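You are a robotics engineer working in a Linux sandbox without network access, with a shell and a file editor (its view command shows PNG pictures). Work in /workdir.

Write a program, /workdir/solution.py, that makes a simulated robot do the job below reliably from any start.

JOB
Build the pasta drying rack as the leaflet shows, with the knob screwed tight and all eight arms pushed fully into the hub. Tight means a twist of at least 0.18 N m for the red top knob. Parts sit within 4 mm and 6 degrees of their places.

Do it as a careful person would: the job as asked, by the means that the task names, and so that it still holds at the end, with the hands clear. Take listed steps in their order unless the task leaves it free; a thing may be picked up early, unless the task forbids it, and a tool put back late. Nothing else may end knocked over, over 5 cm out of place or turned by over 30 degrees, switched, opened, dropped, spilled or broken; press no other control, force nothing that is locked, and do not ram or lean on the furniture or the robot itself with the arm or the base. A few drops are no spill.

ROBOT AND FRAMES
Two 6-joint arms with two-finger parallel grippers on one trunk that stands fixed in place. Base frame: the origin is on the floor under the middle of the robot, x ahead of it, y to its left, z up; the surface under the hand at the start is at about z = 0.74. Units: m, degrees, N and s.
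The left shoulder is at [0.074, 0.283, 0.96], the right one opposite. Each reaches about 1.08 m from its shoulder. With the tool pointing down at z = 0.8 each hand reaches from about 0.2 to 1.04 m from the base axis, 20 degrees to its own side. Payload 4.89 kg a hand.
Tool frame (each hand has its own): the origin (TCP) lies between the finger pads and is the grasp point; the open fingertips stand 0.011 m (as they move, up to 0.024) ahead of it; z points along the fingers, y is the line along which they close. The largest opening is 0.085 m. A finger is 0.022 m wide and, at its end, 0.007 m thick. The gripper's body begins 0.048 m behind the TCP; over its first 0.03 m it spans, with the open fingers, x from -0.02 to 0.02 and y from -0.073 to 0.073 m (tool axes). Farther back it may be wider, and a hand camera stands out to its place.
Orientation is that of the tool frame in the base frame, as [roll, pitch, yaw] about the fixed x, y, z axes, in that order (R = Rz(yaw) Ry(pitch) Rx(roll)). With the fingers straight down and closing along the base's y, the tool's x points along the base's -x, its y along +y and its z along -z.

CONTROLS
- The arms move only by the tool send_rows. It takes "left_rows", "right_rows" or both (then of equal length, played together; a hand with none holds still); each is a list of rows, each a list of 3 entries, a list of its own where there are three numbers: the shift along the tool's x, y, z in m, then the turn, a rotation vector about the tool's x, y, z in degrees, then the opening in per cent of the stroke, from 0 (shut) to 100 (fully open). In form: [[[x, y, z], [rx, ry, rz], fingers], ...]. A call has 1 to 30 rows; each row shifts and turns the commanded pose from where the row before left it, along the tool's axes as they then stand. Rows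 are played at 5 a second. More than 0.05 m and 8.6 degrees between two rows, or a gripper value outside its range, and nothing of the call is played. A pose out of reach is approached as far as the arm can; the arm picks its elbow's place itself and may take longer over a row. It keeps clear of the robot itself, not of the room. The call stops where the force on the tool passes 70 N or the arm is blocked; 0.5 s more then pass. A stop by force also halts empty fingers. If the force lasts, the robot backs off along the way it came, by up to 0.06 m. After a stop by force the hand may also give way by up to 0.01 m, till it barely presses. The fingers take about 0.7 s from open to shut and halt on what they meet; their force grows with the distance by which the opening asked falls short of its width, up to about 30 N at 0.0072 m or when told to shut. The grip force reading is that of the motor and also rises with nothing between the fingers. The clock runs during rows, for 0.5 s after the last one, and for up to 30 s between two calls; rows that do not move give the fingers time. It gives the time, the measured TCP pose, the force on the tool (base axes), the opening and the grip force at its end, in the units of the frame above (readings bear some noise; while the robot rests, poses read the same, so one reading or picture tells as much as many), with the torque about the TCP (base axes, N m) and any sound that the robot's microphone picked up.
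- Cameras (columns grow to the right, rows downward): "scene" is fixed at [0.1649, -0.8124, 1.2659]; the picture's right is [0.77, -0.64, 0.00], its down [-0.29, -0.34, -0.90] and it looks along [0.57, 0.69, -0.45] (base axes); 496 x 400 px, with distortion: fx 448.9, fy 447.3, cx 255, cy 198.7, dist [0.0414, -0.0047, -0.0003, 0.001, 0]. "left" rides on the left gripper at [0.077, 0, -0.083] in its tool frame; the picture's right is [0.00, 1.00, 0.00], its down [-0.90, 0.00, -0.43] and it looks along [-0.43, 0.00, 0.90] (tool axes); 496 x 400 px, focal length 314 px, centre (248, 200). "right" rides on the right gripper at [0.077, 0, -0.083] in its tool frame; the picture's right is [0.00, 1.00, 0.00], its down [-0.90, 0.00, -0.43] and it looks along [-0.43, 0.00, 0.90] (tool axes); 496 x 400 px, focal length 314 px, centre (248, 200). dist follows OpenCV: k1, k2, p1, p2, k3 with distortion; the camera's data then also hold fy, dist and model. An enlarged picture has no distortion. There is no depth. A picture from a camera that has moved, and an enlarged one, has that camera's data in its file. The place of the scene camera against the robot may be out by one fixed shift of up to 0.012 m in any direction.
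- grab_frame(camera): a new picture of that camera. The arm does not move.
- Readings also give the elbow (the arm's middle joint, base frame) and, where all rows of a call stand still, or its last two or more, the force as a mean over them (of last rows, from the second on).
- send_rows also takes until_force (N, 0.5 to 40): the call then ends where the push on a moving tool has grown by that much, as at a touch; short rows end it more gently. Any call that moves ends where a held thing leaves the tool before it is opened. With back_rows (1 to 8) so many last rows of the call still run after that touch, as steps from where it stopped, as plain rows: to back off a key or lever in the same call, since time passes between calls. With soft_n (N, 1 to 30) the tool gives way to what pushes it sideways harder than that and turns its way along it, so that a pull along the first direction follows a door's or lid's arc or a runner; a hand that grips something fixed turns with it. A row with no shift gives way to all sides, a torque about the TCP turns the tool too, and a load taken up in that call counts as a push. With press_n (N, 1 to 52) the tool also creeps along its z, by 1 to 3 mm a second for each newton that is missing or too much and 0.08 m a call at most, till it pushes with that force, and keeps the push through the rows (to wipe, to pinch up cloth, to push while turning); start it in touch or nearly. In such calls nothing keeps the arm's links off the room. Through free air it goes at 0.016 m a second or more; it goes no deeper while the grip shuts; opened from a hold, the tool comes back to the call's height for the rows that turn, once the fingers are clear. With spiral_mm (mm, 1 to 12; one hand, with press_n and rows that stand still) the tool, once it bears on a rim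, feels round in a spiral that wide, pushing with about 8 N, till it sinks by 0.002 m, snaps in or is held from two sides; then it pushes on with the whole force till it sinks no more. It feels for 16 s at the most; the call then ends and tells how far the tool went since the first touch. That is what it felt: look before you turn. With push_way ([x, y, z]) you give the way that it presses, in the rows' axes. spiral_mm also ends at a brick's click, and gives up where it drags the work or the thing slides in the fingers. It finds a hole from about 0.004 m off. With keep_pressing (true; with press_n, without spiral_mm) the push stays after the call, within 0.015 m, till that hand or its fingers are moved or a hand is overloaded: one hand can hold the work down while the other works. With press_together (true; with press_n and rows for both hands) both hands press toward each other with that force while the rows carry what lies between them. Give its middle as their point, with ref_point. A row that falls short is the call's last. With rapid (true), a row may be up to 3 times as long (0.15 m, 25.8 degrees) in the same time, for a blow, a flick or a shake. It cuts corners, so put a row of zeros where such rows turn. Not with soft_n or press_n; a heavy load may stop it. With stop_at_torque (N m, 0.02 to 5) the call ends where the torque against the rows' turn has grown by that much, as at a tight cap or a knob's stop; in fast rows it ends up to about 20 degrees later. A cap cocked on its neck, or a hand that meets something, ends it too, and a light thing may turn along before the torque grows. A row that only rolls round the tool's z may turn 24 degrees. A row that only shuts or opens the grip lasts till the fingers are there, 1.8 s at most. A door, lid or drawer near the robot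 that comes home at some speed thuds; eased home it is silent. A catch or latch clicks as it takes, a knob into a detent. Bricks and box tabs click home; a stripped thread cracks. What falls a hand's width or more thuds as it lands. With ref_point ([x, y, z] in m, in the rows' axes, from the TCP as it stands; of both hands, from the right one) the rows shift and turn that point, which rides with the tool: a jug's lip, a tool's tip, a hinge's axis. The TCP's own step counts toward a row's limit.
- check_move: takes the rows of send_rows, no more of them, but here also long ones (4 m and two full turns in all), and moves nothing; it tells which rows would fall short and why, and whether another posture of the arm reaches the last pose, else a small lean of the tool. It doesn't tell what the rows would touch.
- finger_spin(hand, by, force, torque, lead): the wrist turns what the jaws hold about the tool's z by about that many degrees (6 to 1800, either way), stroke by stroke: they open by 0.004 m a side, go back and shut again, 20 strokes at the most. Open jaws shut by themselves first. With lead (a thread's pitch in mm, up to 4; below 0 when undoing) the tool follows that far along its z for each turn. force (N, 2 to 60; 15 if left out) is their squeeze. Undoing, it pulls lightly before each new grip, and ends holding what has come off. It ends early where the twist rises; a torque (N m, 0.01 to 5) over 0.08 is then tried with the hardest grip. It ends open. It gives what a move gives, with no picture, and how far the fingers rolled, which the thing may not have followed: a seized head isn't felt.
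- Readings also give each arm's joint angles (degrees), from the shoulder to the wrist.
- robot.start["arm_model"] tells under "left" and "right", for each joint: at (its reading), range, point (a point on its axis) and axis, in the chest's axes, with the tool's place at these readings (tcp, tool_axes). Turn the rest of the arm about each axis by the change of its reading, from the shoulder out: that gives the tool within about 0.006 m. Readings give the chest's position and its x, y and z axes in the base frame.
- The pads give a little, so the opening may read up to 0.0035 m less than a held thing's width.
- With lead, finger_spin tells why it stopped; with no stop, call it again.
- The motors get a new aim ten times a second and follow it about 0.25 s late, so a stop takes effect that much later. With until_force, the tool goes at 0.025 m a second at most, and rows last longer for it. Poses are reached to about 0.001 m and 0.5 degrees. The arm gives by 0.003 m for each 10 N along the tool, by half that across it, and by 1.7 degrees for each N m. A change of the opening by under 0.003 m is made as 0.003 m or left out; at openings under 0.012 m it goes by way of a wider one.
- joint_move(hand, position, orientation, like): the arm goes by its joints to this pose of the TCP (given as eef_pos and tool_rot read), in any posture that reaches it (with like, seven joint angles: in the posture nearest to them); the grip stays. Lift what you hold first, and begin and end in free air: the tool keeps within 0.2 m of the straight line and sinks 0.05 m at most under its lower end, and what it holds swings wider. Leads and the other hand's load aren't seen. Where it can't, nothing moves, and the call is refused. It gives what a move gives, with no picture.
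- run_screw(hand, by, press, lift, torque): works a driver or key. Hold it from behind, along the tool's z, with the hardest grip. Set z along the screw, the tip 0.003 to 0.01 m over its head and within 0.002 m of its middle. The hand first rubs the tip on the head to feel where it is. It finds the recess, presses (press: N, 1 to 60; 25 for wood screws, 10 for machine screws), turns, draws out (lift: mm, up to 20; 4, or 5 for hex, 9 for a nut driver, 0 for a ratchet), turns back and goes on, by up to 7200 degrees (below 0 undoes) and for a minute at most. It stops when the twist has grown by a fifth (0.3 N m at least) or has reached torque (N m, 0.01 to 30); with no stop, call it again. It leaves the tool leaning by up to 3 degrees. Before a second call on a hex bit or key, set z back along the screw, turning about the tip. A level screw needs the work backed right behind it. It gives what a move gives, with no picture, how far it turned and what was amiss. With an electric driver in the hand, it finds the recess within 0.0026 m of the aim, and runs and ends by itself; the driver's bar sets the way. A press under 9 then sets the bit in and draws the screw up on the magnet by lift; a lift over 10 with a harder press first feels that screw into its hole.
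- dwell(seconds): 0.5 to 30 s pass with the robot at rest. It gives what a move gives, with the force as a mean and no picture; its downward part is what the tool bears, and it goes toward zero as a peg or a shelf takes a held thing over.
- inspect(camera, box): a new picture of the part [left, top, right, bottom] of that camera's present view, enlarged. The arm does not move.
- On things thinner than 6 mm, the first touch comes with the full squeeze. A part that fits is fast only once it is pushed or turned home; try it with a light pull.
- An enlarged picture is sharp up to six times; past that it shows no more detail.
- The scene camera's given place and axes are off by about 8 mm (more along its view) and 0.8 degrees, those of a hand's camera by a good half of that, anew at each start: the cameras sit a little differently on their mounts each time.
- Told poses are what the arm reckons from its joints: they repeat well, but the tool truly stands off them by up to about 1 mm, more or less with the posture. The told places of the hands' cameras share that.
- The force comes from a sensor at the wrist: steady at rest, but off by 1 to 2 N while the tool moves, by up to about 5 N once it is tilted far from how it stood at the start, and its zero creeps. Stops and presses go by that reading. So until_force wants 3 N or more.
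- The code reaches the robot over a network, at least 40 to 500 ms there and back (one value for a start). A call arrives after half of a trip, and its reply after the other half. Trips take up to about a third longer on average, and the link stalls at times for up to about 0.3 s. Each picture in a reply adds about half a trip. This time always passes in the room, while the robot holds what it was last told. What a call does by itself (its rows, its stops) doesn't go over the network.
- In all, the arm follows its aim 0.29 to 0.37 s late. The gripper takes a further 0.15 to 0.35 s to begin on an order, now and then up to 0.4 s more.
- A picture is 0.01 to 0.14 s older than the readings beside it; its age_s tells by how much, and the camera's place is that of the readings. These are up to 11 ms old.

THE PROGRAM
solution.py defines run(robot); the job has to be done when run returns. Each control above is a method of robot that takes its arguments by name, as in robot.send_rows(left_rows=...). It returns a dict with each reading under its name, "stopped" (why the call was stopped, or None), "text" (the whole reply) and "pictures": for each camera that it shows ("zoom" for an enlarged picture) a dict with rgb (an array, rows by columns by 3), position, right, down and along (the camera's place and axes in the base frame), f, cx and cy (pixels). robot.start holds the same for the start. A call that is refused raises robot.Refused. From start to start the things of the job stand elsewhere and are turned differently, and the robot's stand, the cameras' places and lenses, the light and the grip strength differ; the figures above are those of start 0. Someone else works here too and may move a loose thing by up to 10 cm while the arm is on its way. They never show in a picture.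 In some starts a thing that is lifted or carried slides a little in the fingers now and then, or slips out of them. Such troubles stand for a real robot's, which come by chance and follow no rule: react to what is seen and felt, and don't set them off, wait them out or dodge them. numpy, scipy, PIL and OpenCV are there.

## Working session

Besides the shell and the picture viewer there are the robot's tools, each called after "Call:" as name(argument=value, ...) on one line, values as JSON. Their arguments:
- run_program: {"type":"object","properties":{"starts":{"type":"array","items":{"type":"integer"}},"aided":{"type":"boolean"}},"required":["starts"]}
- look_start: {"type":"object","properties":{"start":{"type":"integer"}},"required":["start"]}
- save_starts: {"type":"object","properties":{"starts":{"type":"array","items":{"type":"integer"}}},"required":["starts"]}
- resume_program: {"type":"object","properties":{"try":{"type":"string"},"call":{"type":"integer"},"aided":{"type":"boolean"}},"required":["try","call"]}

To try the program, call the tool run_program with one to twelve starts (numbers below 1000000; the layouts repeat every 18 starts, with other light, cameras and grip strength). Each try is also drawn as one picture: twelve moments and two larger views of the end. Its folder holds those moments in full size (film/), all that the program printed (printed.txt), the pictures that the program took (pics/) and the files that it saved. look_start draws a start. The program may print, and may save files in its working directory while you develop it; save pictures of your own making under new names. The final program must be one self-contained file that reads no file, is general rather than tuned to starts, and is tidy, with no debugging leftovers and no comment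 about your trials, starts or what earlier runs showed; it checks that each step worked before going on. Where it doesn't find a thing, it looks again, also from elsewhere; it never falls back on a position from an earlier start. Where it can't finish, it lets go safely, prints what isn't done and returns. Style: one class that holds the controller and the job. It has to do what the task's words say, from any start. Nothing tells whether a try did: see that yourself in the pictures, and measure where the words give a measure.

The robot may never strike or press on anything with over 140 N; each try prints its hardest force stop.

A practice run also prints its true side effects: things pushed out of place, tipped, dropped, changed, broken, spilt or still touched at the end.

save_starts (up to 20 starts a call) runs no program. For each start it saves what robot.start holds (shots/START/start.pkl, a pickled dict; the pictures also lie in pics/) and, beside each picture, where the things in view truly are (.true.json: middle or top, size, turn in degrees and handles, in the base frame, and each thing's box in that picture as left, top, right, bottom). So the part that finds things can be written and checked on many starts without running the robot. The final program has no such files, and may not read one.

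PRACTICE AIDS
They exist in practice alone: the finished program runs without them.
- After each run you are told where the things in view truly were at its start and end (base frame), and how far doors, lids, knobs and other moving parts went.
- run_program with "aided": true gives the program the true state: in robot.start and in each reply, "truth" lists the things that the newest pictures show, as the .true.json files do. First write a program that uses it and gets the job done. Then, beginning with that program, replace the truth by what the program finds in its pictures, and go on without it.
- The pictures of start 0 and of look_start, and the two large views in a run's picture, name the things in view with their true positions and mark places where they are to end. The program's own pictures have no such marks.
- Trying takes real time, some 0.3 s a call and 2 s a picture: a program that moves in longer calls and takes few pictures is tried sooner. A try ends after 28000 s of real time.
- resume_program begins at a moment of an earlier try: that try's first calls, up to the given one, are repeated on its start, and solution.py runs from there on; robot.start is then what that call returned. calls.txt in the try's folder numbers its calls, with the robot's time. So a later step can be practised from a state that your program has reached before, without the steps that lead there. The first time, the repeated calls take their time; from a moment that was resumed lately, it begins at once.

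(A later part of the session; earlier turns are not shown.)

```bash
        kind = next((kind for kind in SEATS if not self.fitted(kind)), "arm")
        places = [(arm_seat(hole), hole) for hole in self.free_holes()] if kind == "arm" else [(self.seat(kind), None)]
        for seat, hole in places:
            readings = [part(kind, self.rack @ seat @ shift(height * Z))
                        for height in np.arange(0, STACK[kind].entry if kind in STACK else HOLE_DEPTH, 0.007)]
            for each in readings:
                locate([(each, self.play(each))], views, [*self.fixtures, *self.built])
            best = max(readings, key=lambda each: each.match)
            self.note("on_rack", views[-1], best)
            if best.match > 0.65 and best.seen > 30:
                thing = self.add(kind, seat, hole)
                thing.at = best.at
                self.judge(thing)

    def look_again(self):
        """Finds the rack and all the loose parts afresh."""
        if len(self.built) < 2:
            self.built = []
        views = [view for hand in ("right", "left") for view in self.overview(hand)]
        if self.built:
            self.find_rack(views)
            top = max(skin(thing)[:, 2].max() for thing in self.built)
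            close = self.watch("left", np.r_[self.rack[:2, 3], top - 0.03], 0.3, -25, (-100, -10))
            views += close
            self.find_rack(views)
            self.find_on_rack(views)
        self.find_loose(views)

    # ------------------------------------------------------------ the feet, the post and what goes on it

    def seat(self, kind):
        """Where a part is to be put; the knob first rests on the start of its thread."""
        return shift(THREAD_LENGTH * Z) @ SEATS[kind] if kind == "knob" and not self.tight else SEATS[kind]

    def lay_foot(self):
        thing, options = self.choose("lower foot")
        self.park("left")
        self.pick(thing, options)
        yaw = heading(thing.at[:3, 0])
        site = shift(self.rack[:3, 3])
        foot = self.put_down("right", [site @ turn(Z, yaw + more) for more in (0, 40, -40, 90, -90)])
        self.move("right", shift(0.04 * Z) @ self.aim["right"])
        foot.at = site @ turn(Z, heading(foot.at[:3, 0]))
        if not self.confirm("right", foot) or length(foot.at[:3, 3] - site[:3, 3]) > 0.015:
            raise Setback("the lower foot does not lie in its place")
        self.loose = without(self.loose, foot)
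        self.place_rack(foot.at)
        self.add("lower foot", pose()).home = True

    def in_hand(self, hand, tool):
        """The held part in the base frame, and the freedom that it has between the pads."""
        held = self.held[hand]
        long = held.kind in ("arm", "post") and abs(held.at[2, 2]) < 0.9
        x = unit(held.at[:3, 2] * (1, 0, 1)) if long else X
        pivot = tool @ pose((0, 0, 0.018), np.c_[x, Y, np.cross(x, Y)])
        roll = 10 if long and held.kind == "post" else 0.01 if long else 1
        return part(held.kind, tool @ held.at), freedom(pivot, (5, 1, 3), (roll, 4, 1))

    def line_up(self, step, seat):
        """Measures the held part against the rack from the side and from above, and moves it over its seat."""
        hand, held = "right", self.held["right"]
        for _ in range(3):
            spot = apply(self.rack @ seat, (0.5 * step.entry + 0.01) * Z)
            zoom = spot + cuboid((-55,) * 3, (55,) * 3)
            seated = self.rack @ seat @ inverse(held.at)
            swept = [self.arm_and_load(hand, seated), arm_points(hand, seated @ shift(-0.08 * Z), STROKE)]
            views = self.watch("left", spot, 0.21, step.watch, (-10, -100), zoom, swept)
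            views.append(self.look(hand, zoom))
            self.check_hold(hand)
            thing, slack = self.in_hand(hand, views[-1].tool)
            if not self.measure(self.fitted(step.onto)[0], views, thing, slack):
                raise Setback(f"the {held.kind} or the {step.onto} is not where it should be")
            held.at = inverse(views[-1].tool) @ thing.at
            goal = shift((step.entry + 0.006) * Z) @ self.rack @ seat @ inverse(held.at)
            if length((goal - self.aim[hand])[:2, 3]) < 0.005 and length(rotation_vector(goal, self.aim[hand])) < 6:
                self.move(hand, goal, step=0.01)
                return zoom
            self.move(hand, shift(0.012 * Z) @ goal, step=0.01)
        raise Setback(f"the {held.kind} does not stay still in the fingers")

    def lower_onto(self, hand, seat):
        """Lowers the held part to its seat, easing it past edges that catch; says whether it got there."""
        goal = self.rack @ seat @ inverse(self.held[hand].at)
        self.move(hand, shift(-0.004 * Z) @ goal, step=0.002, until_force=6)
        for force in (10, 14, 18, None):
            self.note("lowered", None, self.tool(hand)[2, 3] - goal[2, 3])
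            if self.tool(hand)[2, 3] - goal[2, 3] < 0.0022:
                return True
            if force:
                start, phases = self.aim[hand], np.linspace(0, 2 * np.pi, 17)[1:]
                wiggle = [about(self.rack[:3, 3], turn(Z, force / 5 * np.sin(phase)))
                          @ shift(0.0007 * np.sin(2 * phase), 0.0007 * np.sin(3 * phase), 0) @ start for phase in phases]
                self.send(hand, wiggle, press_n=force, push_way=(-start[2, :3]).tolist())
        return False

    def stack(self, kind):
        """Sets a part onto the rack, or again if it is there but not home."""
        hand, step = "right", STACK[kind]
        if self.fitted(kind):
            thing = self.fitted(kind)[0]
            options = self.free_grips(hand, thing, [0], self.obstacles(without(self.things(), thing)))
            if not options:
                raise Setback(f"the {kind} is not home and can't be taken again")
        else:
            thing, options = self.choose(kind)
        self.park("left")
        self.pick(thing, options)

        def over(seat):
            return shift((step.entry + 0.018) * Z) @ self.rack @ seat @ inverse(self.held[hand].at)

        seats = [self.seat(kind) @ turn(Z, roll) for roll in range(0, 360, step.symmetry)]
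        seats = [seat for seat in seats if joints_for(hand, shift(-(step.entry + 0.02) * Z) @ over(seat), 6) is not None]
        seats.sort(key=lambda seat: angle((over(seat) @ MOUNT)[:3, 2] * (1, 1, 0), turn(Z, 75)[:3, 0]))
        seat = seats[self.travel(hand, [over(seat) for seat in seats])]
        for _ in range(3):
            zoom = self.line_up(step, seat)
            if self.lower_onto(hand, seat):
                break
            self.move(hand, over(seat), step=0.01)
        else:
            raise Setback(f"the {kind} does not go home")
        self.let_go(hand, spare=0.02, back=0.08)
        thing = self.add(kind, seat)
        views = [self.look("left", zoom), self.look(hand, zoom)]
        if not self.measure(self.fitted(step.onto)[0], views, thing, self.play(thing)):
            raise Setback(f"the {kind} is not to be seen on the rack")
        self.judge(thing)
        if not thing.home:
            raise Setback(f"the {kind} is not home")

    def brace_foot(self, reserved):
        """The left hand takes hold of the end of a foot."""
        around = self.obstacles(self.things(), self.arm_and_load("right", self.aim["right"]), reserved)
        options = [grip for kind in FEET for foot in self.fitted(kind) for grip in self.free_grips(
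            "left", foot, (-20, 20, 35), around, lambda foot, grip: length(grip.point - middle(foot)) > 0.07)]
        options.sort(key=lambda grip: grip.cost)
        self.asked["left"] = 0.06
        grip = options[self.travel("left", [grip.tool @ shift(-0.07 * Z) for grip in options], reserved)]
        self.bracing["left"] = True
        self.move("left", grip.tool @ shift(-0.03 * Z))
        stopped = self.move("left", grip.tool, until_force=6)
        if not stopped:
            self.grip("left", 0)
        if stopped or abs(self.opening("left") - grip.width) > 0.004:
            raise Setback("the foot is not between the fingers")

    def tighten(self):
        """Screws the knob down while the left hand holds the rack, and tries its twist."""
        hand, knob = "right", self.fitted("knob")[0]
        tool = tool_down(apply(knob.at, 0.029 * Z), 60)
        self.asked[hand] = 0.05
        self.travel(hand, [shift(0.05 * Z) @ tool])
        if not self.measure(self.fitted("hub")[0], [self.look(hand, skin(self.fitted("hub")[0]))]):
            raise Setback("the hub is not where it should be")
        tool = tool_down(apply(knob.at, 0.029 * Z), 60)
        self.brace_foot(apply(tool, np.vstack([ring(radius, -z, 48) for radius in (75, 105) for z in (50, 80, 120)])))
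        self.bracing[hand] = True
        self.move(hand, tool, until_force=6)
        for _ in range(5):
            self.reply = self.robot.finger_spin(hand=hand, by=1800, force=15, torque=KNOB_TWIST, lead=THREAD_PITCH_MM)
            self.aim[hand] = self.tool(hand)
            if self.reply["stopped"]:
                break
        self.grip(hand, 0)
        start = self.aim[hand]
        firm = self.send(hand, [start @ turn(Z, 0.5 * row) for row in range(1, 31)], stop_at_torque=PROOF_TWIST)
        self.release(hand)
        self.release("left")
        knob.seat, knob.offset = SEATS["knob"], pose()
        self.place_rack(self.rack)
        views = self.watch("left", middle(knob), 0.21, -60, [-100], middle(knob) + cuboid((-45,) * 3, (45,) * 3))
        if views and self.measure(self.fitted("hub")[0], views, knob, self.play(knob), hand="left"):
            self.tight = firm and apply(inverse(self.rack @ knob.seat), middle(knob))[2] - knob.shape.middle[2] < 0.002
            self.note("knob", None, firm, apply(inverse(self.rack @ knob.seat), middle(knob)) - knob.shape.middle)
        self.place_rack(self.rack)
        if not self.tight:
            raise Setback("the knob is not tight")

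    # ------------------------------------------------------------ the arms

    def free_holes(self):
        return [hole for hole in range(8) if all(thing.hole != hole for thing in self.built)]

    def turn_to_go(self, hole):
        """How far the rack has to be turned, clockwise, for a hole to face the left hand."""
        return (heading((self.rack @ arm_seat(hole))[:3, 2]) - FACING + 10) % 360 - 10

    def hub_grip(self, rack, turned):
        """The right hand's pose on the top of two flats of the hub, so far short of the end of a turn."""
        top = apply(rack @ SEATS["hub"], (HUB_HEIGHT - 0.0065) * Z)
        return tool_down(top, FACING + turned, HOLD_TILT) @ shift(-fingertip(2 * HUB_RADIUS) * Z)

    def turn_rack(self, degrees):
        """Takes the hub afresh, turns the rack clockwise, which can't undo the knob, and keeps hold."""
        hand = "right"
        if self.opening(hand) < 2 * HUB_RADIUS + 0.008:
            self.grip(hand, 0.08)
            self.send(hand, [shift(0.008 * Z) @ self.hub_grip(self.pivot, back) for back in np.linspace(0, degrees, 7)])
        self.bracing[hand] = True
        if self.move(hand, self.hub_grip(self.pivot, degrees), until_force=6):
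            raise Setback("the fingers do not go over the hub")
        self.grip(hand, 0)
        if abs(self.opening(hand) - 2 * HUB_RADIUS) > 0.004:
            raise Setback("the hub is not between the fingers")
        self.send(hand, [self.hub_grip(self.pivot, back) for back in np.linspace(degrees, 0, 9)[1:]])
        self.place_rack(self.rack @ turn(Z, -degrees))

    def present(self, hole):
        """Turns the rack until a hole faces the left hand; the right hand then holds the hub."""
        if not self.bracing["right"]:
            hub = self.fitted("hub")[0]
            self.asked["right"] = 0.08
            self.travel("right", [shift(0.07 * Z) @ self.hub_grip(self.rack, (self.turn_to_go(hole) + 10) % 45 - 10)])
            if not self.measure(hub, [self.look("right", skin(hub))]):
                raise Setback("the hub is not where it should be")
            self.pivot, first = self.rack, (self.turn_to_go(hole) + 10) % 45 - 10
            self.move("right", shift(0.025 * Z) @ self.hub_grip(self.pivot, first))
            self.turn_rack(first)
        for _ in range(round(self.turn_to_go(hole) / 45)):
            self.turn_rack(45)

    def view_hub(self, hole, arm=None):
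        """Measures the held hub with the left camera, and an arm that is in it."""
        hub, seat = self.fitted("hub")[0], self.rack @ arm_seat(hole)
        self.asked["left"] = STROKE
        self.travel("left", [tool_down(apply(seat, out * Z) + 0.095 * Z, FACING - 180, ARM_TILT) for out in (0.09, 0.11)])
        view = self.look("left", np.vstack([skin(thing) for thing in (hub, arm) if thing]))
        if not self.measure(hub, [view], arm, arm and self.play(arm), hand="left"):
            raise Setback("the arm is not to be seen in the hub" if arm else "the hub is not where it should be")

    def arm_pose(self, hole, out):
        """The left hand's pose for the held arm to be so far out of its seat."""
        axis = self.held["left"].at[:3, 2]
        down = unit(Z - axis[2] * axis)
        held = pose(self.held["left"].at[:3, 3], np.c_[down, np.cross(axis, down), axis])
        return self.rack @ arm_seat(hole) @ shift(out * Z) @ inverse(held)

    def offer_arm(self, hole):
        """Brings the held arm in front of a hole, and measures how it lies in the fingers."""
        hand, held = "left", self.held["left"]
        self.travel(hand, [self.arm_pose(hole, HOLE_DEPTH + 0.035)])
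        for _ in range(3):
            view = self.look(hand)
            self.check_hold(hand)
            thing, slack = self.in_hand(hand, view.tool)
            locate([(thing, slack)], [view], self.things())
            self.note("offer", view, thing)
            if thing.match < 0.5:
                break
            before, held.at = held.at, inverse(view.tool) @ thing.at
            if length(before[:3, 3] - held.at[:3, 3]) < 0.004:
                self.move(hand, self.arm_pose(hole, HOLE_DEPTH + 0.005), step=0.012)
                return
            self.move(hand, self.arm_pose(hole, HOLE_DEPTH + 0.035), step=0.012)
        raise Setback("the arm does not lie well in the fingers")

    def push_arm(self, hole):
        """Pushes the held arm into the hub until it stops; says whether that is at the bottom of the hole."""
        hand, outward = "left", (self.rack @ arm_seat(hole))[:3, 2]
        seated, holding = self.arm_pose(hole, 0), self.tool("right")
        for force in (14, 6, 6):
            self.move(hand, self.arm_pose(hole, -0.022), step=0.0015, until_force=force)
            given = (holding - self.tool("right"))[:3, 3] @ outward
            left_over = (self.tool(hand) - seated)[:3, 3] @ outward + given
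            self.note("pushed", None, left_over, given, self.reply["left_wrist_force"])
            if left_over < 0.004:
                self.move(hand, shift(given * outward) @ self.aim[hand], step=0.003)
                return True
        self.move(hand, self.arm_pose(hole, HOLE_DEPTH + 0.035), step=0.005)
        return False

    def fit_arm(self):
        """Pushes the next arm into the hub, or one again that is not home."""
        hand = "left"
        proud = [arm for arm in self.fitted("arm") if not arm.home]
        if not proud:
            thing, options = self.choose("arm")
        hole = min([arm.hole for arm in proud] or self.free_holes(), key=self.turn_to_go)
        if not self.bracing["right"]:
            self.park(hand)
            self.present(hole)
            self.view_hub(hole)
        if proud:
            self.present(hole)
            thing = next(arm for arm in proud if arm.hole == hole)
            around = self.obstacles(without(self.things(), thing), self.arm_and_load("right", self.aim["right"]))
            options = self.free_grips(hand, thing, [ARM_TILT], around, fit_for_work)
            if not options:
                raise Setback("an arm is not home and can't be taken again")
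            self.take(thing, options)
        else:
            self.pick(thing, options)
            self.present(hole)
            self.offer_arm(hole)
        if not self.push_arm(hole):
            raise Setback("the arm does not go into the hub")
        self.let_go(hand, back=0.04)
        arm = self.add("arm", arm_seat(hole), hole)
        self.view_hub(hole, arm)
        self.judge(arm)
        if not arm.home:
            raise Setback("the arm is not fully in the hub")

    # ------------------------------------------------------------ the whole job

    def to_do(self):
        """The steps that are left, in the order of the leaflet, as (words, method, arguments)."""
        home = [thing.kind for thing in self.built if thing.home]
        steps = [] if "lower foot" in home else [("lay down the lower foot", self.lay_foot, ())]
        steps += [(f"fit the {kind}", self.stack, (kind,)) for kind in STACK if kind not in home]
        steps += [] if self.tight else [("tighten the knob", self.tighten, ())]
        return steps + [(f"push in arm {number + 1}", self.fit_arm, ()) for number in range(home.count("arm"), 8)]

    def free_hands(self):
        """Puts back what the hands hold and lets go of the rack."""
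        for hand in SIDE:
            held = self.held[hand]
            if held and self.opening(hand) > 0.004:
                self.put_down(hand, [held.origin])
            elif held:
                self.held[hand] = None
                self.move(hand, self.aim[hand] @ shift(-0.03 * Z))
        for hand in SIDE:
            self.release(hand)

    def build(self):
        troubled = False
        while self.to_do() and self.setbacks < PATIENCE:
            try:
                if troubled:
                    self.free_hands()
                if self.rack is None:
                    self.take_stock()
                elif troubled:
                    self.look_again()
                troubled = False
                for _, step, arguments in self.to_do()[:1]:
                    self.clear_site()
                    step(*arguments)
                    self.setbacks = 0
                    self.note("done", None, _)
            except (Setback, self.robot.Refused) as trouble:
                print(f"Setback: {trouble}.")
                troubled, self.setbacks = True, self.setbacks + 1

    def finish(self):
        """Takes the hands clear and says what is not done."""
        for action in (self.free_hands, lambda: self.park("left"), lambda: self.park("right")):
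            try:
                action()
            except (Setback, self.robot.Refused) as trouble:
                print(f"Setback: {trouble}.")
        undone = [words for words, _, _ in self.to_do()]
        print("Not done: " + ", ".join(undone) + "." if undone else "The rack is built.")


def run(robot):
    builder = RackBuilder(robot)
    try:
        builder.build()
    finally:
        builder.finish()
EOF
python3 - <<'EOF'
exec(open('/dev/stdin').read()) if False else None
def sub(p,*pairs):
    s=open(p).read()
    for a,b in pairs:
        assert s.count(a)==1,(p,a,s.count(a))
        s=s.replace(a,b)
    open(p,'w').write(s)
sub('/workdir/src/a_geometry.py',('from itertools import product','from itertools import chain, product'))
sub('/workdir/src/e_search.py',
('''def search(views, table, wanted, known=(), least_rise=0):
    """Looks for so many things of each kind, apart from the known ones."""
    free = table.inside > -0.03''','''def colour_maps(views, table, known=()):
    """For each view, how red and how wooden the table looks in front of the leaflet."""
    free = table.inside > -0.03'''),
('''    found = []
    for kind in RESTS:
''','''    return maps


def foot_places(views, table):
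    """Poses at which the lower foot of a standing rack could be."""
    for _, at in candidates("lower foot", colour_maps(views, table), table)[:8]:
        yield from (at @ turn(Z, yaw) for yaw in range(0, 360, 90))


def search(views, table, wanted, known=(), least_rise=0):
    """Looks for so many things of each kind, apart from the known ones."""
    maps, found = colour_maps(views, table, known), []
    for kind in RESTS:
'''))
EOF
cd /workdir && dev/mk.sh
```

```text
1756 solution.py
```

```bash
cd /workdir; ls -la . src dev; wc -l src/*; cat dev/mk.sh; ls runs
```

```text
.:
total 12684
drwxr-xr-x 10 agent agent    4096 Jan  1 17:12 .
drwxr-xr-x 22 root  root     4096 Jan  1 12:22 ..
drwxr-xr-x  2 agent agent    4096 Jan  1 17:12 __pycache__
drwxr-xr-x  2 agent agent    4096 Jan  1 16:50 dev
-rw-r--r--  1 agent agent  508711 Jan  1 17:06 m.png
-rw-r--r--  1 agent agent 2755313 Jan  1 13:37 m1.png
-rw-r--r--  1 agent agent  421623 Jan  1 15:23 m2.png
-rw-r--r--  1 agent agent 2834129 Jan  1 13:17 m_left.png
-rw-r--r--  1 agent agent 3062218 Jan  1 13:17 m_right.png
-rw-r--r--  1 agent agent 3266848 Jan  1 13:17 m_scene.png
drwxr-xr-x  2 agent agent    4096 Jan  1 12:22 pics
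drwxr-xr-x 47 agent agent    4096 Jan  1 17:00 runs
drwxr-xr-x 20 agent agent    4096 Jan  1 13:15 shots
-rw-r--r--  1 agent agent   87436 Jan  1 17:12 solution.py
drwxr-xr-x  2 agent agent    4096 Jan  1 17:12 src
drwxr-xr-x  2 agent agent    4096 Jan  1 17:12 src_old
drwxr-xr-x  3 agent agent    4096 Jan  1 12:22 start0

dev:
total 120
drwxr-xr-x  2 agent agent 4096 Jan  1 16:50 .
drwxr-xr-x 10 agent agent 4096 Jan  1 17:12 ..
-rw-r--r--  1 agent agent  256 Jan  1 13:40 C0.npy
-rw-r--r--  1 agent agent 2046 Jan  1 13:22 base0.py
-rw-r--r--  1 agent agent  798 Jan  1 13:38 base1.py
-rw-r--r--  1 agent agent 1569 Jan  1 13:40 cal0.py
-rw-r--r--  1 agent agent  830 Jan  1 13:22 e1.py
-rw-r--r--  1 agent agent 2215 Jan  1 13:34 e2.py
-rw-r--r--  1 agent agent 1629 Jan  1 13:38 e3.py
-rw-r--r--  1 agent agent  445 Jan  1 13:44 e4.py
-rw-r--r--  1 agent agent 4326 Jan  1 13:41 geo0.py
-rw-r--r--  1 agent agent 1075 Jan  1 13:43 geo1.py
-rw-r--r--  1 agent agent 3796 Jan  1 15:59 harness.py
-rw-r--r--  1 agent agent 1280 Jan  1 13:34 kin.py
-rw-r--r--  1 agent agent  592 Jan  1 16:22 lib.py
-rwxr-xr-x  1 agent agent  273 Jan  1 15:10 mk.sh
-rw-r--r--  1 agent agent  673 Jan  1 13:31 mont.py
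-rw-r--r--  1 agent agent 1024 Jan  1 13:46 ortho0.py
-rw-r--r--  1 agent agent 2313 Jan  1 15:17 t_search.py
-rw-r--r--  1 agent agent 1775 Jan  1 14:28 tools.py
-rw-r--r--  1 agent agent 3501 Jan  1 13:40 vis0.py
-rw-r--r--  1 agent agent  411 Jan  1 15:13 x1.py
-rw-r--r--  1 agent agent 1076 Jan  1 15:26 x2.py
-rw-r--r--  1 agent agent 1113 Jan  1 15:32 x3.py
-rw-r--r--  1 agent agent 2218 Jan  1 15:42 x4.py
-rw-r--r--  1 agent agent 1439 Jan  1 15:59 x5.py
-rw-r--r--  1 agent agent 1766 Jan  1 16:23 x6.py
-rw-r--r--  1 agent agent 1417 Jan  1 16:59 x7.py
-rw-r--r--  1 agent agent  709 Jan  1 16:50 x8.py

src:
total 112
drwxr-xr-x  2 agent agent  4096 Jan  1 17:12 .
drwxr-xr-x 10 agent agent  4096 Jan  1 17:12 ..
-rw-r--r--  1 agent agent  2057 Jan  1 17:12 a_geometry.py
-rw-r--r--  1 agent agent  5665 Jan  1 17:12 b_shapes.py
-rw-r--r--  1 agent agent  6938 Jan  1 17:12 c_robot.py
-rw-r--r--  1 agent agent 10364 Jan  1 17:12 d_vision.py
-rw-r--r--  1 agent agent 10336 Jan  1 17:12 e_search.py
-rw-r--r--  1 agent agent  4797 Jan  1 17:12 e_take.py
-rw-r--r--  1 agent agent 25142 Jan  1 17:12 f_controller.py
-rw-r--r--  1 agent agent 22137 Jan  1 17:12 g_job.py
   78 src/a_geometry.py
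  133 src/b_shapes.py
  147 src/c_robot.py
  187 src/d_vision.py
  202 src/e_search.py
  104 src/e_take.py
  481 src/f_controller.py
  424 src/g_job.py
 1756 total
#!/bin/bash
# usage: dev/mk.sh [experiment.py]
cd /workdir
if [ -n "$1" ]; then cat src/*.py > solution.py; echo >> solution.py; cat dev/tools.py dev/harness.py "$@" >> solution.py; else cat src/*.py > solution.py; fi
python3 -m py_compile solution.py && wc -l solution.py
002_start0
003_start0
004_start0
005_start0
006_start0
006_start1
006_start2
006_start3
006_start4
006_start5
006_start6
006_start7
006_start8
007_start10
007_start11
007_start12
007_start13
007_start14
007_start15
007_start16
007_start17
007_start9
008_start0
009_start0
009_start17
009_start19
009_start21
009_start22
009_start23
009_start25
009_start27
009_start29
009_start31
010_start0
011_start0
012_start0
013_start0
014_start0
015_start0
016_start0
017_start0
018_start0
019_start0
020_start0
021_start0
```

```bash
cd /workdir; cat src/a_*.py src/b_*.py src/c_*.py
```

```text
"""Builds the pasta drying rack: feet, post, hub, collar, knob and eight arms."""
from functools import cache
from itertools import chain, product
from types import SimpleNamespace as Record

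import cv2
import numpy as np
from scipy import ndimage
from scipy.spatial import ConvexHull, cKDTree
from scipy.spatial.transform import Rotation

X, Y, Z = np.eye(3)


# ---------------------------------------------------------------- poses (4 x 4 matrices)

def pose(place=(0, 0, 0), axes=np.eye(3)):
    out = np.eye(4)
    out[:3, :3], out[:3, 3] = axes, place
    return out


def shift(*vector):
    return pose(np.ravel(vector))


def turn(axis, degrees):
    return pose(axes=Rotation.from_rotvec(np.radians(degrees) * np.asarray(axis)).as_matrix())


def twist(vector):
    """The pose of a shift (m) and a rotation vector (radians)."""
    return pose(vector[:3], cv2.Rodrigues(np.asarray(vector[3:], float))[0])


def inverse(frame):
    return pose(-frame[:3, :3].T @ frame[:3, 3], frame[:3, :3].T)


def apply(frame, points):
    return np.asarray(points) @ frame[:3, :3].T + frame[:3, 3]


def length(vectors):
    return np.linalg.norm(vectors, axis=-1)


def unit(vector):
    return np.asarray(vector) / max(length(vector), 1e-12)


def heading(vector):
    return np.degrees(np.arctan2(vector[1], vector[0]))


def angle(a, b):
    return np.degrees(np.arccos(np.clip(unit(a) @ unit(b), -1, 1)))


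def rotation_vector(start, end):
    """The turn from one pose to another, in degrees about the axes of the first."""
    return Rotation.from_matrix(start[:3, :3].T @ end[:3, :3]).as_rotvec(degrees=True)


def swing(start, end):
    """The least turn that takes one direction to another."""
    return turn(unit(np.cross(start, end)), angle(start, end))


def about(centre, motion):
    return shift(centre) @ motion @ shift(-np.asarray(centre))


def tool_down(place, yaw=0.0, tilt=0.0):
    """A tool pose with the fingers down; a positive tilt swings them to the camera's side."""
    return shift(place) @ turn(Z, yaw) @ turn(Y, 180 + tilt)


# ---------------------------------------------------------------- the parts

FOOT_HEIGHT, POST_BODY, HUB_HEIGHT, COLLAR_HEIGHT = 0.028, 0.200, 0.028, 0.012
THREAD_LENGTH, THREAD_PITCH_MM = 0.0073, 1.25
HUB_RADIUS, HOLE_DEPTH, ARM_LENGTH = 0.029, 0.016, 0.140


def ring(radius, z, corners=32):
    around = (np.arange(corners) + 0.5) * 2 * np.pi / corners
    return np.c_[radius * np.cos(around), radius * np.sin(around), np.full(corners, z)] / 1000


def polygon(width, z, corners):
    return ring(width / 2 / np.cos(np.pi / corners), z, corners)


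def turned(*profile):
    """A convex solid turned about z, from (z, radius) pairs in mm."""
    return np.vstack([ring(radius, z) for z, radius in profile])


def prism(corners, *profile):
    """A convex prism along z, from (z, width across the flats) pairs in mm."""
    return np.vstack([polygon(width, z, corners) for z, width in profile])


def plank(*profile):
    """A convex piece of a foot, from (x, z) pairs in mm."""
    return np.array([(x, y, z) for x, z in profile for y in (-18, 18)]) / 1000


def cuboid(low, high):
    return np.array(list(product(*zip(low, high)))) / 1000


def solid(corners, colour):
    planes = np.unique(ConvexHull(corners).equations.round(6), axis=0)
    return Record(corners=corners, planes=planes, colour=colour, middle=corners.mean(0),
                  radius=length(corners - corners.mean(0)).max())


def shape(pieces, rims=(), middle=0.0, spacing=0.003):
    """Convex solids and hole rims with their colours, the middle, and points on the surface."""
    solids, skin = [solid(*piece) for piece in pieces], []
    for each in solids:
        low, high = each.corners.min(0) - 0.002, each.corners.max(0) + 0.002
        grid = np.stack(np.meshgrid(*map(np.arange, low, high, [spacing] * 3)), -1).reshape(-1, 3)
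        outside = grid @ each.planes[:, :3].T + each.planes[:, 3]
        gap, face = outside.max(1), outside.argmax(1)
        near = abs(gap) < 0.6 * spacing
        skin.append(grid[near] - gap[near, None] * each.planes[face[near], :3])
    return Record(solids=solids, rims=rims, middle=middle * Z, skin=np.vstack(skin))


def foot(notch_up):
    outer = [(110, 0), (110, 16.4), (70.7, 28)]
    if notch_up:
        half = plank((18.2, 0), *outer, (19.6, 28), (18.2, 26.6))
    else:
        half = plank((18.2, 1.4), (19.6, 0), *outer, (18.2, 28))
    low = 0 if notch_up else 14
    bridge = plank((-18.2, low), (18.2, low), (18.2, low + 14), (-18.2, low + 14))
    rims = [(polygon(16.3, low + 14, 4), Z, "wood"), (polygon(16.3, low, 4), -Z, "wood")]
    return shape([(half, "wood"), (half * (-1, 1, 1), "wood"), (bridge, "wood")], rims, 0.014)


SHAPES = {
    "lower foot": foot(notch_up=True),
    "upper foot": foot(notch_up=False),
    "post": shape([(prism(4, (-26.7, 12.6), (-24.8, 16), (0, 16)), "wood"),
                   (turned((0, 17), (9, 17), (20, 12)), "wood"),
                   (turned((20, 12), (29.3, 14.6), (39.7, 12)), "wood"),
                   (turned((39.7, 12), (174.5, 12)), "wood"),
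                   (turned((174.5, 12), (187.6, 17), (200, 17)), "wood"),
                   (prism(4, (200, 12), (223.7, 12), (226.2, 8)), "wood"),
                   (turned((226.2, 3.8), (252, 3.8)), "steel")], middle=0.105),
    "hub": shape([(prism(8, (0, 58), (28, 58)), "red")],
                 [(polygon(12.35, 28, 4), Z, "red"), (polygon(12.35, 0, 4), -Z, "red")], 0.014),
    "collar": shape([(turned((0, 16.6), (0.4, 17), (11.6, 17), (12, 16.6)), "wood")],
                    [(ring(4.4, 12), Z, "wood"), (ring(4.4, 0), -Z, "wood")], 0.006),
    "knob": shape([(turned((0, 12), (3.7, 12)), "red"),
                   (turned((3.7, 12), (6.9, 16), (22.7, 16), (28.8, 12), (30.3, 4)), "red")],
                  [(ring(4, 0), -Z, "red")], 0.015),
    "arm": shape([(turned((0, 3.7), (2.1, 5), (125, 5)), "wood"),
                  (turned((125, 5), (128, 7.4), (132, 8), (136, 7.4), (140, 4)), "red")], middle=0.070),
    "tray": shape([(cuboid((-130, -40, 0), (130, 40, 4)), "wood"),
                   (cuboid((-130, -40, 4), (130, -30, 20)), "wood"),
                   (cuboid((-130, 30, 4), (130, 40, 20)), "wood")], middle=0.010),
    "block": shape([(prism(4, (0, 60), (30, 60)), "wood")], middle=0.015),
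}

# Where each part sits in the frame of the lower foot.
SEATS = {
    "lower foot": pose(),
    "upper foot": turn(Z, 90),
    "post": shift(FOOT_HEIGHT * Z),
    "hub": shift((FOOT_HEIGHT + POST_BODY) * Z),
    "collar": shift((FOOT_HEIGHT + POST_BODY + HUB_HEIGHT) * Z),
    "knob": shift((FOOT_HEIGHT + POST_BODY + HUB_HEIGHT + COLLAR_HEIGHT) * Z),
}


def arm_seat(hole):
    """Where an arm sits in the frame of the lower foot; its z runs from its tip to its ball."""
    return SEATS["hub"] @ turn(Z, 45 * hole) @ shift(HUB_RADIUS - HOLE_DEPTH, 0, HUB_HEIGHT / 2) @ turn(Y, 90)


def joined(placed):
    """One shape out of (kind, pose) pairs."""
    placed = [(SHAPES[kind], at) for kind, at in placed]
    return Record(
        solids=[solid(apply(at, s.corners), s.colour) for each, at in placed for s in each.solids],
        rims=[(apply(at, rim), at[:3, :3] @ out, colour) for each, at in placed for rim, out, colour in each.rims],
        middle=apply(placed[0][1], placed[0][0].middle),
        skin=np.vstack([apply(at, each.skin) for each, at in placed]))


def part(kind, at):
    return Record(kind=kind, shape=SHAPES[kind], at=at)


def middle(thing):
    return apply(thing.at, thing.shape.middle)


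def skin(thing):
    return apply(thing.at, thing.shape.skin)


def without(things, *left_out):
    return [thing for thing in things if not any(thing is each for each in left_out)]


# ---------------------------------------------------------------- the robot's arms

STROKE = 0.085
CAMERA_TILT = 25.45
MOUNT = shift(0.077, 0, -0.0825) @ turn(Y, -CAMERA_TILT) @ turn(Z, 90)
SHOULDER = np.array([0.06, -0.42, 0.96])
UPPER_ARM, FOREARM, ELBOW_OFFSET, WRIST_OFFSET, WRIST_LINK, HAND_LINK = 0.425, 0.392, 0.007, 0.127, 0.1, 0.242
JOINT_LOW = np.array([-100, -60, 22, -62, 22, -172])
JOINT_HIGH = np.array([100, 100, 155, 268, 158, 172])
MIRROR = {"right": np.eye(4), "left": np.diag([1.0, -1, 1, 1])}
OTHER = {"right": "left", "left": "right"}


def linkage(joints):
    """The right arm's tool pose, and its links as (from, to, radius), at these joint angles."""
    pan, lift, elbow, pitch, swing, roll = np.radians(joints)
    ahead = np.array([np.cos(pan), np.sin(pan), 0])
    side = np.array([-ahead[1], ahead[0], 0])
    bend = SHOULDER + ELBOW_OFFSET * side + UPPER_ARM * (np.sin(lift) * ahead + np.cos(lift) * Z)
    first = bend + FOREARM * (np.sin(lift + elbow) * ahead + np.cos(lift + elbow) * Z)
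    second = first + WRIST_OFFSET * side
    slope = lift + elbow - pitch
    link = np.cos(slope) * ahead - np.sin(slope) * Z
    third = second + WRIST_LINK * link
    z = np.cos(swing) * side - np.sin(swing) * (np.cos(slope) * Z + np.sin(slope) * ahead)
    x = -np.cos(roll) * link - np.sin(roll) * np.cross(z, link)
    links = [(bend - 0.01 * side, bend + 0.13 * side, 0.065), (bend, first, 0.05), (first - 0.02 * side, second, 0.05),
             (second - 0.02 * link, third + 0.01 * link, 0.048), (third - 0.02 * z, third + 0.09 * z, 0.045)]
    return pose(third + HAND_LINK * z, np.c_[x, np.cross(z, x), z]), links


def tool_at(hand, joints):
    return MIRROR[hand] @ linkage(joints)[0] @ MIRROR[hand]


def links_at(hand, joints):
    return [(apply(MIRROR[hand], a), apply(MIRROR[hand], b), radius) for a, b, radius in linkage(joints)[1]]


def joints_for(hand, tool, margin=0.0):
    """The joint angles for a tool pose, or None where it is out of comfortable reach."""
    tool = MIRROR[hand] @ tool @ MIRROR[hand]
    x, z = tool[:3, 0], tool[:3, 2]
    third = tool[:3, 3] - HAND_LINK * z - SHOULDER
    reach = np.hypot(third[0], third[1])
    if reach < 0.2:
        return None
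    pan = np.arctan2(third[1], third[0]) - np.arcsin((ELBOW_OFFSET + WRIST_OFFSET) / reach)
    ahead = np.array([np.cos(pan), np.sin(pan), 0])
    swing = np.arccos(np.clip(z[1] * ahead[0] - z[0] * ahead[1], -1, 1))
    slope = np.arctan2(-z @ ahead, -z[2])
    link = np.cos(slope) * ahead - np.sin(slope) * Z
    first = third - WRIST_LINK * link
    out, up = first @ ahead, first[2]
    bent = (out ** 2 + up ** 2 - UPPER_ARM ** 2 - FOREARM ** 2) / (2 * UPPER_ARM * FOREARM)
    if abs(bent) > 1:
        return None
    elbow = np.arccos(bent)
    lift = np.arctan2(out, up) - np.arctan2(FOREARM * np.sin(elbow), UPPER_ARM + FOREARM * bent)
    roll = np.arctan2(-x @ np.cross(z, link), -x @ link)
    joints = np.degrees([pan, lift, elbow, lift + elbow - slope, swing, roll])
    joints[3] = (joints[3] + 76) % 360 - 76
    return joints if (joints > JOINT_LOW + margin).all() and (joints < JOINT_HIGH - margin).all() else None


def fingertip(opening):
    """How far the fingertips stand ahead of the TCP."""
    return np.sqrt(0.0573 ** 2 - (opening / 2 - 0.0055) ** 2) - 0.0327


def hand_boxes(opening):
    """The hand as (low, high) boxes in the tool frame, for its half with y > 0."""
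    pad, tip = opening / 2, fingertip(opening)
    return np.array([[(-0.011, pad, tip - 0.014), (0.011, pad + 0.008, tip)],
                     [(-0.011, pad, tip - 0.040), (0.011, pad + 0.014, tip - 0.014)],
                     [(-0.018, max(pad - 0.004, 0), -0.05), (0.018, pad + 0.026, tip - 0.040)],
                     [(-0.020, 0, -0.11), (0.020, 0.072, -0.048)],
                     [(-0.056, 0, -0.16), (0.040, 0.040, -0.083)],
                     [(0.030, 0, -0.12), (0.102, 0.016, -0.079)]])


def hand_shape(opening):
    """What of the hand can hide something from a camera."""
    return Record(solids=[solid(cuboid((low[0] - 1, 500 * opening, low[2] - 1), high + 1) * (1, side, 1), "hand")
                          for low, high in 1000 * hand_boxes(opening)[:3] for side in (1, -1)])


def hand_heights(tool, opening):
    """The lowest point of each of the hand's boxes."""
    boxes, up = hand_boxes(opening), tool[2, :3]
    return tool[2, 3] + (boxes[..., ::2] * up[::2]).min(1).sum(1) - boxes[:, 1, 1] * abs(up[1])


def hand_gaps(tool, opening, points):
    """The distance of each point from the hand."""
    local = apply(inverse(tool), points)
    local[:, 1] = abs(local[:, 1])
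    boxes = hand_boxes(opening)[:, :, None]
    beyond = np.maximum(boxes[:, 0] - local, local - boxes[:, 1])
    return (length(np.maximum(beyond, 0)) + np.minimum(beyond.max(2), 0)).min(0)


def link_balls(hand, joints):
    """The forearm and wrist as centres and radii of balls."""
    balls = [(centre, radius) for a, b, radius in links_at(hand, joints)
             for centre in np.linspace(a, b, int(length(b - a) / 0.035) + 2)]
    return np.array([b[0] for b in balls]), np.array([b[1] for b in balls])


def straight(start, end, step=0.045, degrees=8.0):
    """Poses along a straight line, without the first one."""
    spin = rotation_vector(start, end)
    count = int(max(length(end[:3, 3] - start[:3, 3]) / step, length(spin) / degrees)) + 1
    return [shift((end[:3, 3] - start[:3, 3]) * share) @ start @ turn(spin, share)
            for share in np.arange(1, count + 1) / count]


def by_joints(hand, start, end):
    """Poses along an even turn of all joints, without the first one."""
    count = int(abs(end - start).max() / 8) + 1
    while True:
        poses = [tool_at(hand, joints) for joints in np.linspace(start, end, count + 1)]
        worst = max(max(length(b[:3, 3] - a[:3, 3]) / 0.046, length(rotation_vector(a, b)) / 8.2)
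                    for a, b in zip(poses, poses[1:]))
        if worst <= 1:
            return poses[1:]
        count = int(count * worst) + 1


def arm_points(hand, tool, opening):
    """Points on the surface of a hand and its arm."""
    boxes = [np.stack(np.meshgrid(*[np.linspace(a, b, int((b - a) / 0.008) + 2) for a, b in box.T]), -1).reshape(-1, 3)
             for box in hand_boxes(opening)]
    points = [apply(tool, np.vstack(boxes) * (1, side, 1)) for side in (1, -1)]
    joints = joints_for(hand, tool, -15)
    if joints is not None:
        ways = np.array([unit(way) for way in product((-1, 0, 1), repeat=3)])
        points += [centre + radius * ways for centre, radius in zip(*link_balls(hand, joints))]
    return np.vstack(points)


def looking_at(target, distance, yaw=0.0, tilt=0.0):
    """The tool pose whose camera has the target a little above the middle of its picture."""
    camera = tool_down((0, 0, 0), yaw, tilt) @ MOUNT
    return tool_down(target - apply(camera, distance * unit([0, -0.15, 1])), yaw, tilt)
```

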